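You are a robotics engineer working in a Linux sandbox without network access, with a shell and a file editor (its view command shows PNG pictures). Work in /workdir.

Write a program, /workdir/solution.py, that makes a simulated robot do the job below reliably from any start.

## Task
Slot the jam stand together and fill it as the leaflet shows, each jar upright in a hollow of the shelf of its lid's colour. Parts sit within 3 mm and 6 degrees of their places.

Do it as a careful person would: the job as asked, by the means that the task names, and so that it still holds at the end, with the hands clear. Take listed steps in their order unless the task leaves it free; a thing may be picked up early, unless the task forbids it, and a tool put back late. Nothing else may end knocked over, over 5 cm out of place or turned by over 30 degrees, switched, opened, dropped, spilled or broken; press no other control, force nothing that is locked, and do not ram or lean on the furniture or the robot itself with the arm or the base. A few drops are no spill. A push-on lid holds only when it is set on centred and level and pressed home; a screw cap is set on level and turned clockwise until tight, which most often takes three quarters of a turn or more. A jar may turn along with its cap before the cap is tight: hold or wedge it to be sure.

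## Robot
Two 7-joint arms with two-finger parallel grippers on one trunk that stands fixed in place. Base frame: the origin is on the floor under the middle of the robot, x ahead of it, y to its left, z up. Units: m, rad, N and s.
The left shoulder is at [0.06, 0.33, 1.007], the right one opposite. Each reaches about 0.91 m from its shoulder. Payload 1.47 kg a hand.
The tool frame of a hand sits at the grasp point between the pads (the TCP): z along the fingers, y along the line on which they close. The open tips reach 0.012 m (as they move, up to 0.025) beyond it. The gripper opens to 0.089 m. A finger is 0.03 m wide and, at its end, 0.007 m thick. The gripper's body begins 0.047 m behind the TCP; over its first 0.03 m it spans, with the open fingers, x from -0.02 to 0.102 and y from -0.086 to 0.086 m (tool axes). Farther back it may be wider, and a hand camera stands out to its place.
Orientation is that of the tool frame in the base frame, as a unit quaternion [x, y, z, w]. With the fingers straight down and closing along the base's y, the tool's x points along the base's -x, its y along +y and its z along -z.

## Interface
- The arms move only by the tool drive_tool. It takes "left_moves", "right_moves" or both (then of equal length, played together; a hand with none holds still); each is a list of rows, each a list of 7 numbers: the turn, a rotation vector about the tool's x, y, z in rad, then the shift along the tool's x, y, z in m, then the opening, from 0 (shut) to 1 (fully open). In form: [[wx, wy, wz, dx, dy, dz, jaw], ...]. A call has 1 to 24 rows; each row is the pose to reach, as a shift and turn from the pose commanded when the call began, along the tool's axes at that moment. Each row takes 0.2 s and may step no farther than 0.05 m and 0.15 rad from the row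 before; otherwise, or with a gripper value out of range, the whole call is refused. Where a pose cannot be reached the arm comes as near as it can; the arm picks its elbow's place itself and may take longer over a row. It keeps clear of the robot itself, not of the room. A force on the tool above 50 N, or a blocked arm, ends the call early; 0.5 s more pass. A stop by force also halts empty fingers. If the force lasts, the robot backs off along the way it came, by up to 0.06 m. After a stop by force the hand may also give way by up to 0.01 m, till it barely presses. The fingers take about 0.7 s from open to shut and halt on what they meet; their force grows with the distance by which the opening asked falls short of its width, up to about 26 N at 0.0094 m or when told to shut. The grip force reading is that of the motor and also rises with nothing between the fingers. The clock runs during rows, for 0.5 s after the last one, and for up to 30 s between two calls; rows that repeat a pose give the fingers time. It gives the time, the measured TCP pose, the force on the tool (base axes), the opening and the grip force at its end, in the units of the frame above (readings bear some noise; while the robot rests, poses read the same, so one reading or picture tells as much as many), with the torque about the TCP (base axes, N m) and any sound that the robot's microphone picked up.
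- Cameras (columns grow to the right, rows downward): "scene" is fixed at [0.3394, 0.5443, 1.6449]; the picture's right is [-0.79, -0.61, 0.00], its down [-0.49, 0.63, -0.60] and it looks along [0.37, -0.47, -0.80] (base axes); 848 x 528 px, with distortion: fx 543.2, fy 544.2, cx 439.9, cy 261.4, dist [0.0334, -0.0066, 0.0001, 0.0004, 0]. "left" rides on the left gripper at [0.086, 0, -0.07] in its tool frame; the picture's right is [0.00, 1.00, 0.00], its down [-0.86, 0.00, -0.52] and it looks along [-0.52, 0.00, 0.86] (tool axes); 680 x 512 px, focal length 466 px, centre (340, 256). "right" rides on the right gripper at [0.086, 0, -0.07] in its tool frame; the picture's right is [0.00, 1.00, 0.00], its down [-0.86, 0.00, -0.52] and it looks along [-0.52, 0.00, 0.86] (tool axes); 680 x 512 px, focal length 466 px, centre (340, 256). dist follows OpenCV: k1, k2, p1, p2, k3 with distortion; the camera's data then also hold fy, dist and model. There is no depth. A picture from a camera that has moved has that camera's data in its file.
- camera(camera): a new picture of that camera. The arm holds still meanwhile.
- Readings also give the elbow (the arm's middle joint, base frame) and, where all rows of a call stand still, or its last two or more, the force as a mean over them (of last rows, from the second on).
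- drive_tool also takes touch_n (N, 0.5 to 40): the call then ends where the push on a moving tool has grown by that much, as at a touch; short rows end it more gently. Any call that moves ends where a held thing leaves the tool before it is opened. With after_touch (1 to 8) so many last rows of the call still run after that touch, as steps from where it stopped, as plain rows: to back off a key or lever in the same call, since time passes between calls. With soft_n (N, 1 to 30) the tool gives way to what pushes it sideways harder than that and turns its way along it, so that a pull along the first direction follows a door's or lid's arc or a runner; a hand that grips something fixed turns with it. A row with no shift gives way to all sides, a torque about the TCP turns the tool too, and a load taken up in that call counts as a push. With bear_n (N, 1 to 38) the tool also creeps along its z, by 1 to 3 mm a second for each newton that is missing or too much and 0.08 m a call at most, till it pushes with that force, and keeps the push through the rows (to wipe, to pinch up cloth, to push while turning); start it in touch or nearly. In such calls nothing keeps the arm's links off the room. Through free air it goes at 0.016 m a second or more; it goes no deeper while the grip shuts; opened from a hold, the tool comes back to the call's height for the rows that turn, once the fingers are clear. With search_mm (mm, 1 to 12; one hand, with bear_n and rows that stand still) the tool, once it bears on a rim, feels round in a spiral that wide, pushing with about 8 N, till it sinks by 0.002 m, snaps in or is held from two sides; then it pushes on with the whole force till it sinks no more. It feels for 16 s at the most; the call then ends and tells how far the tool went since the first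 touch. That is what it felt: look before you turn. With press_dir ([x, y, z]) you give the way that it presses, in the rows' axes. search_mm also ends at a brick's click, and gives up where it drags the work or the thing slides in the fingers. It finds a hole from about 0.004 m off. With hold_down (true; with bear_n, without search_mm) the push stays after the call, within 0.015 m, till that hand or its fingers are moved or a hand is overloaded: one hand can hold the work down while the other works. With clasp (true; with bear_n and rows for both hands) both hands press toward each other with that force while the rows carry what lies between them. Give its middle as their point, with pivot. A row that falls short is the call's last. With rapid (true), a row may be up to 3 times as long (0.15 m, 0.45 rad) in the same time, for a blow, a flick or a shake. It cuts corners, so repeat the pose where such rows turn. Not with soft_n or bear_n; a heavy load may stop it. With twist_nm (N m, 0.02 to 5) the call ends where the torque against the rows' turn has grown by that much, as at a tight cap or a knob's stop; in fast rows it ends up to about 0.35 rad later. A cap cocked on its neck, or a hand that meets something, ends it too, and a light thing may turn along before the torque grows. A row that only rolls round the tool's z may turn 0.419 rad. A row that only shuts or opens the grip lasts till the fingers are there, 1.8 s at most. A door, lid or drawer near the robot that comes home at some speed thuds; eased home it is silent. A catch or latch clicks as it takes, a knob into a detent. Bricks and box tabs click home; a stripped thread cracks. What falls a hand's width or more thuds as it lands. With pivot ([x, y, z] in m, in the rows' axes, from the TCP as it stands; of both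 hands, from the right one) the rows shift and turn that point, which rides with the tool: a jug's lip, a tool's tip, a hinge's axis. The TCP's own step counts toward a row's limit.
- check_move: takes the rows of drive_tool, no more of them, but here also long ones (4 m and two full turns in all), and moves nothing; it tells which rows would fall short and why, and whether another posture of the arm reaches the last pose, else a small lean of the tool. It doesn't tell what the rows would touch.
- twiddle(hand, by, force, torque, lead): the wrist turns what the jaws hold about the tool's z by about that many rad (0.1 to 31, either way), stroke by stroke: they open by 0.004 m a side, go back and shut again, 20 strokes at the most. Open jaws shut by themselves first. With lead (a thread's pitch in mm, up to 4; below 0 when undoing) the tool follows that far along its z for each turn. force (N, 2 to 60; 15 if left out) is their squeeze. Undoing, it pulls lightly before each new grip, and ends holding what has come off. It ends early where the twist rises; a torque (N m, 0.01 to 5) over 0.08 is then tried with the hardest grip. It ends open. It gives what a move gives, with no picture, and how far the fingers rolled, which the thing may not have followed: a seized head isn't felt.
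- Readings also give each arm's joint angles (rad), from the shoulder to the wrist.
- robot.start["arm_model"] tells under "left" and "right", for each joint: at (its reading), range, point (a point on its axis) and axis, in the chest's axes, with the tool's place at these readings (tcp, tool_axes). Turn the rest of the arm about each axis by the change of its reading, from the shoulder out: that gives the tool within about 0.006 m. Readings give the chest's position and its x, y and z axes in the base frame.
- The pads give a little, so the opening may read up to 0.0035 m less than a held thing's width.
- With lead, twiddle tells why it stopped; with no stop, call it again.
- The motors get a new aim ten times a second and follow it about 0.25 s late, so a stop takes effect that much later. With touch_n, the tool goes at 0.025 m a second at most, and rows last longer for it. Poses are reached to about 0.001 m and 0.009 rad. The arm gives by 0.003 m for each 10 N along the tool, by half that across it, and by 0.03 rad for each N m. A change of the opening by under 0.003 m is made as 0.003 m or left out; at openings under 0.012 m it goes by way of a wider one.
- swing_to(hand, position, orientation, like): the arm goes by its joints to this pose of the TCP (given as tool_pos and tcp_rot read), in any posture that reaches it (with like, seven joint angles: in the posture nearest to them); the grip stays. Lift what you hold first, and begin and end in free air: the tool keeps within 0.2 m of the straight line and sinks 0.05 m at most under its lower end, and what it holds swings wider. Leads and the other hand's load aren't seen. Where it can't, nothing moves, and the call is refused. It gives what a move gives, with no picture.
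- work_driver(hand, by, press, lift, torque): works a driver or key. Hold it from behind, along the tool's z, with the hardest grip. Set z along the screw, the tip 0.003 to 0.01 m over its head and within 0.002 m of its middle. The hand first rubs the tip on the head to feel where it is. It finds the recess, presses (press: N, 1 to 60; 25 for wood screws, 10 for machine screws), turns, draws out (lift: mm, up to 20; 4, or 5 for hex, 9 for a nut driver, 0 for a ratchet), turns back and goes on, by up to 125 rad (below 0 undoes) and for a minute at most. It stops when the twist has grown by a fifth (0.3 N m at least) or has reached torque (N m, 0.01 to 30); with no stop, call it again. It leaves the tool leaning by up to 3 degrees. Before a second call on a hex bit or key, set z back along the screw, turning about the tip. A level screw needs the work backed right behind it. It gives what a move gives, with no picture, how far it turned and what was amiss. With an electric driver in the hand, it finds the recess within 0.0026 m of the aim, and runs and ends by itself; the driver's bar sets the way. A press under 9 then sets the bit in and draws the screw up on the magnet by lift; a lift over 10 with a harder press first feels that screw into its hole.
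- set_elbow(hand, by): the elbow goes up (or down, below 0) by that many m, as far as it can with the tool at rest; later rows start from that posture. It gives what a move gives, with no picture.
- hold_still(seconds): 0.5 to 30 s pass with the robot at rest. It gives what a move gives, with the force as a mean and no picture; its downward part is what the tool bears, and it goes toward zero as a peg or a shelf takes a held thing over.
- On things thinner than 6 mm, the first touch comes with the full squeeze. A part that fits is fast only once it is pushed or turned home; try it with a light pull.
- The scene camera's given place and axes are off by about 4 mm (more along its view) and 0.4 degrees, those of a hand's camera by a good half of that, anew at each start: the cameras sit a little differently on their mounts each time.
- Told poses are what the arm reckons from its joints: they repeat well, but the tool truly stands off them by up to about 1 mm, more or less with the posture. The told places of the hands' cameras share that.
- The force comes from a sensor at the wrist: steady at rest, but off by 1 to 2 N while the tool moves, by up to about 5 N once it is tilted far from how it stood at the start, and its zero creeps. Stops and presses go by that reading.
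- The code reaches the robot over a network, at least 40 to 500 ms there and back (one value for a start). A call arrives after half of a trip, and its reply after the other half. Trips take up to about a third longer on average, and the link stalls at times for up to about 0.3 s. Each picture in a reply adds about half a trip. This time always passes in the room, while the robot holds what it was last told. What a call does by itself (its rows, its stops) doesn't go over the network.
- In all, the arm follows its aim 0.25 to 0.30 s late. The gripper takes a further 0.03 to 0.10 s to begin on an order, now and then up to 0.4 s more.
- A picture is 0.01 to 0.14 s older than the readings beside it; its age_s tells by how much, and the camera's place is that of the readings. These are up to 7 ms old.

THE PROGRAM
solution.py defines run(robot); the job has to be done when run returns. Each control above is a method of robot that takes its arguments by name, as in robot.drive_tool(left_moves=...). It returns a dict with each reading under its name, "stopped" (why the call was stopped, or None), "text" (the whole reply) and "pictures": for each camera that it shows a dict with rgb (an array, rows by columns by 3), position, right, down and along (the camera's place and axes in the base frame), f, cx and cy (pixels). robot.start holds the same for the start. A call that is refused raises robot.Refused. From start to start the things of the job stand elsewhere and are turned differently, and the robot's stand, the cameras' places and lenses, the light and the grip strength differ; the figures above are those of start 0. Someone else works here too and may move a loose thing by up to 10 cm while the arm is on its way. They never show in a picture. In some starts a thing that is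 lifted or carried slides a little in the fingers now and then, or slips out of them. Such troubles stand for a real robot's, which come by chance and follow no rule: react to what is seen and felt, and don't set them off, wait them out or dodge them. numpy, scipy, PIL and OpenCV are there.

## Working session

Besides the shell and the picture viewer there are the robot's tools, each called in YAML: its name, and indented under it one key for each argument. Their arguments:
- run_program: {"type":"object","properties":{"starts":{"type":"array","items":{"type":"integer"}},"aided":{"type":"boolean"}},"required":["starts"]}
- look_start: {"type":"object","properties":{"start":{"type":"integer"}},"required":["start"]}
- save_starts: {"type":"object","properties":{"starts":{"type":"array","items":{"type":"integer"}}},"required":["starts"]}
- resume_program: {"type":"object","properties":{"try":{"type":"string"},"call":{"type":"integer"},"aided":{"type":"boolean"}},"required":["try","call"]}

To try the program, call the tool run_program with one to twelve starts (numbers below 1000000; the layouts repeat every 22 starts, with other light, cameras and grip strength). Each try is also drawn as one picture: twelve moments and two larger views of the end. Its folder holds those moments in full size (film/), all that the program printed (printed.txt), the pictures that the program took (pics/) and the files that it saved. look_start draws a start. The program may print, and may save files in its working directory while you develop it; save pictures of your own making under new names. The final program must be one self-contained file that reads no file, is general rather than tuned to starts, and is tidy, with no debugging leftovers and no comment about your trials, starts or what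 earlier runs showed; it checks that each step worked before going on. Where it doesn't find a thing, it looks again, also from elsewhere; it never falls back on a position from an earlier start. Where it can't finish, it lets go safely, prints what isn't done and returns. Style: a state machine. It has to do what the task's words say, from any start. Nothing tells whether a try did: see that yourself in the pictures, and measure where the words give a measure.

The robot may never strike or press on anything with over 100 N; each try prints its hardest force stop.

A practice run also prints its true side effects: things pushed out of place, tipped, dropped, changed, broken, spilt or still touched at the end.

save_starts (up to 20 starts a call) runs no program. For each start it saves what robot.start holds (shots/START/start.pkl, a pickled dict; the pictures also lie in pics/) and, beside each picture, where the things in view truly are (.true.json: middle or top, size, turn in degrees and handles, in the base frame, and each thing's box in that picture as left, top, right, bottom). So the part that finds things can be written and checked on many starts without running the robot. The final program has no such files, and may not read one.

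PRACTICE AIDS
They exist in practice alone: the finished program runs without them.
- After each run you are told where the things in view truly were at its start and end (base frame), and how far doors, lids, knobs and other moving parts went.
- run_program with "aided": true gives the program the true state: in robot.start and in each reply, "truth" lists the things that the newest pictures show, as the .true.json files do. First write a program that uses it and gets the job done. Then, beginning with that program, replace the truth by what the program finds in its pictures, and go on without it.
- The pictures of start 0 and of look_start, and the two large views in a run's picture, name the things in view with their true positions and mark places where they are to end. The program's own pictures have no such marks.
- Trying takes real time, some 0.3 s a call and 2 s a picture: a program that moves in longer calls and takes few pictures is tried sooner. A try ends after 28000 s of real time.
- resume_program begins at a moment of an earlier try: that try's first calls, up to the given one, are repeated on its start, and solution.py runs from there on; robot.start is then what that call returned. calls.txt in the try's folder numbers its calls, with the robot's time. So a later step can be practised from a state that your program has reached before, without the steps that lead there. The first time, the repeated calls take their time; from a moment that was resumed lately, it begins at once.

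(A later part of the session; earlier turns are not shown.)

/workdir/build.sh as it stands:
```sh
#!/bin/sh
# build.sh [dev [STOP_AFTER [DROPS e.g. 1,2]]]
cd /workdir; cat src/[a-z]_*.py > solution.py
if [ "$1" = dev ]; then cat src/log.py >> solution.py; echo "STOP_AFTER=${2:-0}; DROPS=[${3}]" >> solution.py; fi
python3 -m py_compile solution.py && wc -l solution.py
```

```bash
cd /workdir && mkdir -p old/src_050 && cp src/*.py old/src_050/ && cat src/log.py && sed -n 305,350p src/g_job.py
```

```text
# ======== dev logging
import pickle,sys,time,traceback,resource
np.set_printoptions(precision=1,suppress=True,linewidth=200)
_L=open('log.txt','w'); _P=[]; _J=[None]; _T=[0]; _S=[]
def L(*a): _print(*a,file=_L); _L.flush()
_print=print
def print(*a): _print(f'#{_J[0].robot.n}',*a); L('!!',*a)
def _v(a,k=1e3): return '['+' '.join(f'{x*k:.1f}' for x in a)+']'
class Spy:
    def __init__(s,r): s.r=r; s.start=r.start; s.Refused=r.Refused; s.n=0; s.last=r.start; s.drop=None; s.dropped=set()
    def __getattr__(s,name):
        def call(**k):
            s.n+=1; cut=False
            if name=='drive_tool' and s.drop is not None:
                key=[q for q in k if q.endswith('_moves')][0]; rows=k[key]
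                if s.drop<len(rows):
                    k[key]=rows[:s.drop]+[r[:6]+[min(1,r[6]+.25)] for r in (rows+rows[-1:]*2)[s.drop:s.drop+3]]; k[key]=k[key][:24]; cut=True; s.drop=None
                else: s.drop-=len(rows)
            try:
                r=getattr(s.r,name)(**k)
                if cut: r['stopped']='injected drop'
            except s.r.Refused as e: L(f'  #{s.n} REFUSED',name,str(e)[:200]); raise
            _T[0]=r.get('clock',_T[0])
            if name=='camera':
                c=k['camera']; p=dict(r['pictures'][c]); p['rgb']=cv2.imencode('.jpg',np.asarray(p['rgb']),[cv2.IMWRITE_JPEG_QUALITY,92,cv2.IMWRITE_JPEG_SAMPLING_FACTOR,cv2.IMWRITE_JPEG_SAMPLING_FACTOR_444])[1]
                j=_J[0]; a=j.arms.get(c)
                _P.append(dict(n=s.n,cam=c,pic=p,truth=r.get('truth'),mount=a and a.mount,tool=a and a.pose,width=a and a.width,state=getattr(j,'_state',''),
                   parts=[(KINDS[q.shape],q.colour,q.pose.copy(),q.held) for q in j.world.parts],fits=[]))
                L(f'  #{s.n} pic {len(_P)-1} {c}')
            else:
                s.last=r; x=[l for l in r['text'].split('\n') if 'heard' in l or 'thud' in l]
                if x: L(f'  #{s.n} SOUND',x)
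            return r
        return call
def _wrap(cls,name,after):
    f=getattr(cls,name)
    def g(self,*a,**k):
        return after(f,self,*a,**k)
    setattr(cls,name,g)
def _drive(f,self,wp,*a,**k):
    j=_J[0]; step=len(j.world.stand())
    if getattr(j,'_state','')=='carry' and step in DROPS and step not in self.robot.dropped and len(wp)>12:
        self.robot.dropped.add(step); self.robot.drop=int(np.random.default_rng().uniform(0,.85)*len(wp))
    try: return f(self,wp,*a,**k)
    finally:
      if wp:
        e=self.pose[:3,3]-wp[-1][:3,3]; t=_J[0].transfer; h=''; last=self.robot.last
        if t and t.in_hand is not None and getattr(_J[0],'_state','') in('seat','release'): h=' home'+_v(self.pose[:3,3]-(t.end@inverse(t.in_hand))[:3,3])
        L(f'  #{self.robot.n} t{_T[0]:.0f} {self.hand[0]} n{len(wp)} {"T%g"%k["touch_n"] if "touch_n" in k else ""} at{_v(self.pose[:3,3])}{h or " err"+_v(e)} F{_v(last[self.hand+"_force"],1)} w{self.width*1e3:.1f}',(last['stopped'] or '').split(':')[-1][:42],_v(self.joints,1) if len(wp)>8 else '')
_wrap(Arm,'drive',_drive)
def _swing(f,self,T,like):
    p=self.pose; q=np.array(self.joints); r=f(self,T,like); L(f'  #{self.robot.n} t{_T[0]:.0f} {self.hand[0]} swing by{_v(self.pose[:3,3]-p[:3,3])} dq{abs(self.joints-q).max():.1f} off{abs(np.array(like)-self.joints).max():.1f}',self.robot.last['stopped'] or ''); return r
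_wrap(Arm,'swing',_swing)
_refit=refit
def refit(view,shape,guess,*a,**k):
    r=_refit(view,shape,guess,*a,**k)
    if getattr(_J[0],'_state','')!='survey':
        L(f'     fit {KINDS.get(shape,"stand")} n{r.count} s{r.support:.2f} d{_v(twist_of(inverse(guess)@r.pose))}')
        for p in _P[-len(view):]: p['fits'].append((KINDS.get(shape,'foot'),guess,r.pose))
    return r
def _discover(f,self,views,*a):
    n=len(self.parts); f(self,views,*a)
    for p in self.parts[n:]:
        if _J[0]._state!='survey': L(f'     found {p} at{_v(p.pose[:3,3])} z{_v(p.pose[:3,2],100)}')
        for q in _P[-len(views):]: q['fits'].append((KINDS[p.shape],p.pose,p.pose))
_wrap(World,'discover',_discover)
def _forget(f,self,p): L('     forget',p,_v(p.pose[:3,3])); f(self,p)
_wrap(World,'forget',_forget)
def _state(name):
    def after(f,self):
        self._state=name; L(f'{name.upper()} #{self.robot.n} t{_T[0]:.0f}'); W=self.world
        if name=='plan': _S.append(dict(n=self.robot.n,parts=[(KINDS[q.shape],q.colour,q.pose.tolist()) for q in W.parts],berths=[(KINDS[q.shape],q.colour,q.pose.tolist()) for q in W.berths],mounts={h:a.mount.tolist() for h,a in self.arms.items()}))
        if name=='press': print('press',[(f'{d*1e3:.1f}',str(s.part),int(p.way@(1,2,3))) for d,s,p in self.faults()])
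        if name=='plan' and STOP_AFTER and len(W.stand())>STOP_AFTER and not self.faults(): return State.FINISH
        r=f(self); t=self.transfer
        if name=='grasp' and -len(W.stand()) in DROPS and -len(W.stand()) not in self.robot.dropped:
            self.robot.dropped.add(-len(W.stand())); g=np.random.default_rng(); t.true=t.in_hand; A=t.arm.pose
            d=g.uniform(2,7 if t.part.shape is SHELF else 20)*MM; t.in_hand=pose(axes=turn((0,g.normal()*1.5*DEG,0)))@inverse(A)@moved(A@t.in_hand,d*UP); L('!! slide',_v([d]))
        if name in('carry','gauge','seat') and hasattr(t,'true'): L('  ERR',name,_v(twist_of(inverse(t.true)@t.in_hand)))
        if name=='survey':
            L('  mounts',[_v(twist_of(a.mount)) for a in self.arms.values()])
            if W.missing(): print('missing',[(KINDS[a],b) for a,b in W.missing().elements()])
        if name=='plan' and t and r is State.APPROACH:
            L(f'  == {t.part} {t.arm.hand} cost {t.cost:.1f} lean {np.degrees(np.arccos(-t.grasp.tool[2,2])):.0f} at{_v(t.grasp.tool[:3,3])} w{t.grasp.width*1e3:.0f} from{_v(t.start[:3,3])} to{_v(t.end[:3,3])}','' if t.seat else 'RELAY' if not t.onward else f'PASS lean {np.degrees(np.arccos(-t.onward.grasp.tool[2,2])):.0f} at{_v(t.onward.grasp.tool[:3,3])}')
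        if name in('check','inspect'):
            L('  off',' '.join(f'{KINDS[s.shape][:2]}'+_v(apply(inverse(W.foot.pose),apply(s.part.pose,q))-apply(s.place,q)) for s in W.seats for q in[(0,.061,.108) if s.shape is SIDE else (0,0,0)] if s.part and (name=='inspect' or s.part is t.part)))
        return r
    _wrap(Job,name,after)
for _s in State:
    if _s is not State.END: _state(_s.name.lower())
STOP_AFTER=0; RESUME=None; DROPS=()
def run(robot):
    if RESUME: robot.start['pictures']={c:robot.camera(camera=c)['pictures'][c] for c in ('left','right')}
    spy=Spy(robot); j=_J[0]=Job(spy); j.robot=spy
    try:
        if RESUME:
            SH={v:k for k,v in KINDS.items()}
            j.world.parts,j.world.berths=([Part(SH[k],c,np.array(T)) for k,c,T in RESUME[key]] for key in('parts','berths')); j.world.fill_seats()
            for h,a in j.arms.items(): a.mount=np.array(RESUME['mounts'][h]); a.calibrated=True; a.opening=min(a.width,FULL_OPENING); a.settle()
        j.run(); [j.robot.camera(camera=c) for c in ('scene',)]
    except Exception: traceback.print_exc(file=sys.stdout); traceback.print_exc(file=_L)
    print('t',_T[0],'MB',resource.getrusage(0).ru_maxrss//1024); pickle.dump(_P[:260],open('pics.pkl','wb')); pickle.dump(_S,open('plans.pkl','wb')); _L.close()
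        self.places = []
        for place in [first, *sorted(known, key=lambda xy: np.linalg.norm(xy - first)), *polygon(*first, 0.25, 6)]:
            place = np.append(np.clip(place, *WORK_AREA + [[0.1], [-0.1]]), TABLE_Z + 0.03)
            if all(np.linalg.norm(place - other) > 0.14 for other in self.places):
                self.places.append(place)
        return State.SEEK

    # -- finding the parts

    def survey(self):
        """Look over the table with each hand's camera, calibrate it, and find the parts."""
        world = self.world
        for hand, places in STATIONS:
            arm = self.arms[hand]
            if arm.calibrated:
                continue
            views = [view for place in places for view in self.look_down(arm, (*place, TABLE_Z), [0.53 * UP])]
            for view in views:
                world.discover_resting([view], WORK_AREA, (FOOT, SHELF), spread(0.3, 2, 4, 5))
            marks = [part.pose[:3, 3] for part in world.parts if part.shape in (FOOT, SHELF)]
            if marks:
                nearest = min(marks, key=lambda mark: np.linalg.norm(mark - arm.kinematics.shoulder))
                views += self.look_down(arm, nearest, [0.33 * UP], (-1.3, 0.0, 1.3))
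                self.calibrate_camera(arm, views)
            if arm.calibrated:
                world.discover_resting(views, WORK_AREA)
        require(all(arm.calibrated for arm in self.arms.values()), "too little is seen to calibrate the cameras")
        return self.start_seeking() if world.missing() else State.PLAN

    def seek(self):
        """Look closely at one place for the parts that are missing, however they lie."""
        world, place = self.world, self.places.pop(0)
        views = self.look_round(place)
        if views:
            self.take_stock(views, place)
        return State.SEEK if world.missing() and self.places else State.PLAN

    def take_stock(self, views, place):
        """What is lost is sought first, as it may hide others; then whatever else turns out to be gone."""
        world, area = self.world, around(place, 0.2)
        world.register(views)
        world.discover_anyhow(views, area)
        lost = world.missing()
        world.review(views, place)
        if world.missing() != lost:
            world.discover_anyhow(views, area)
```

```bash
cd /workdir && ./build.sh dev 0 7,9,11,13
```

```text
2279 solution.py
```

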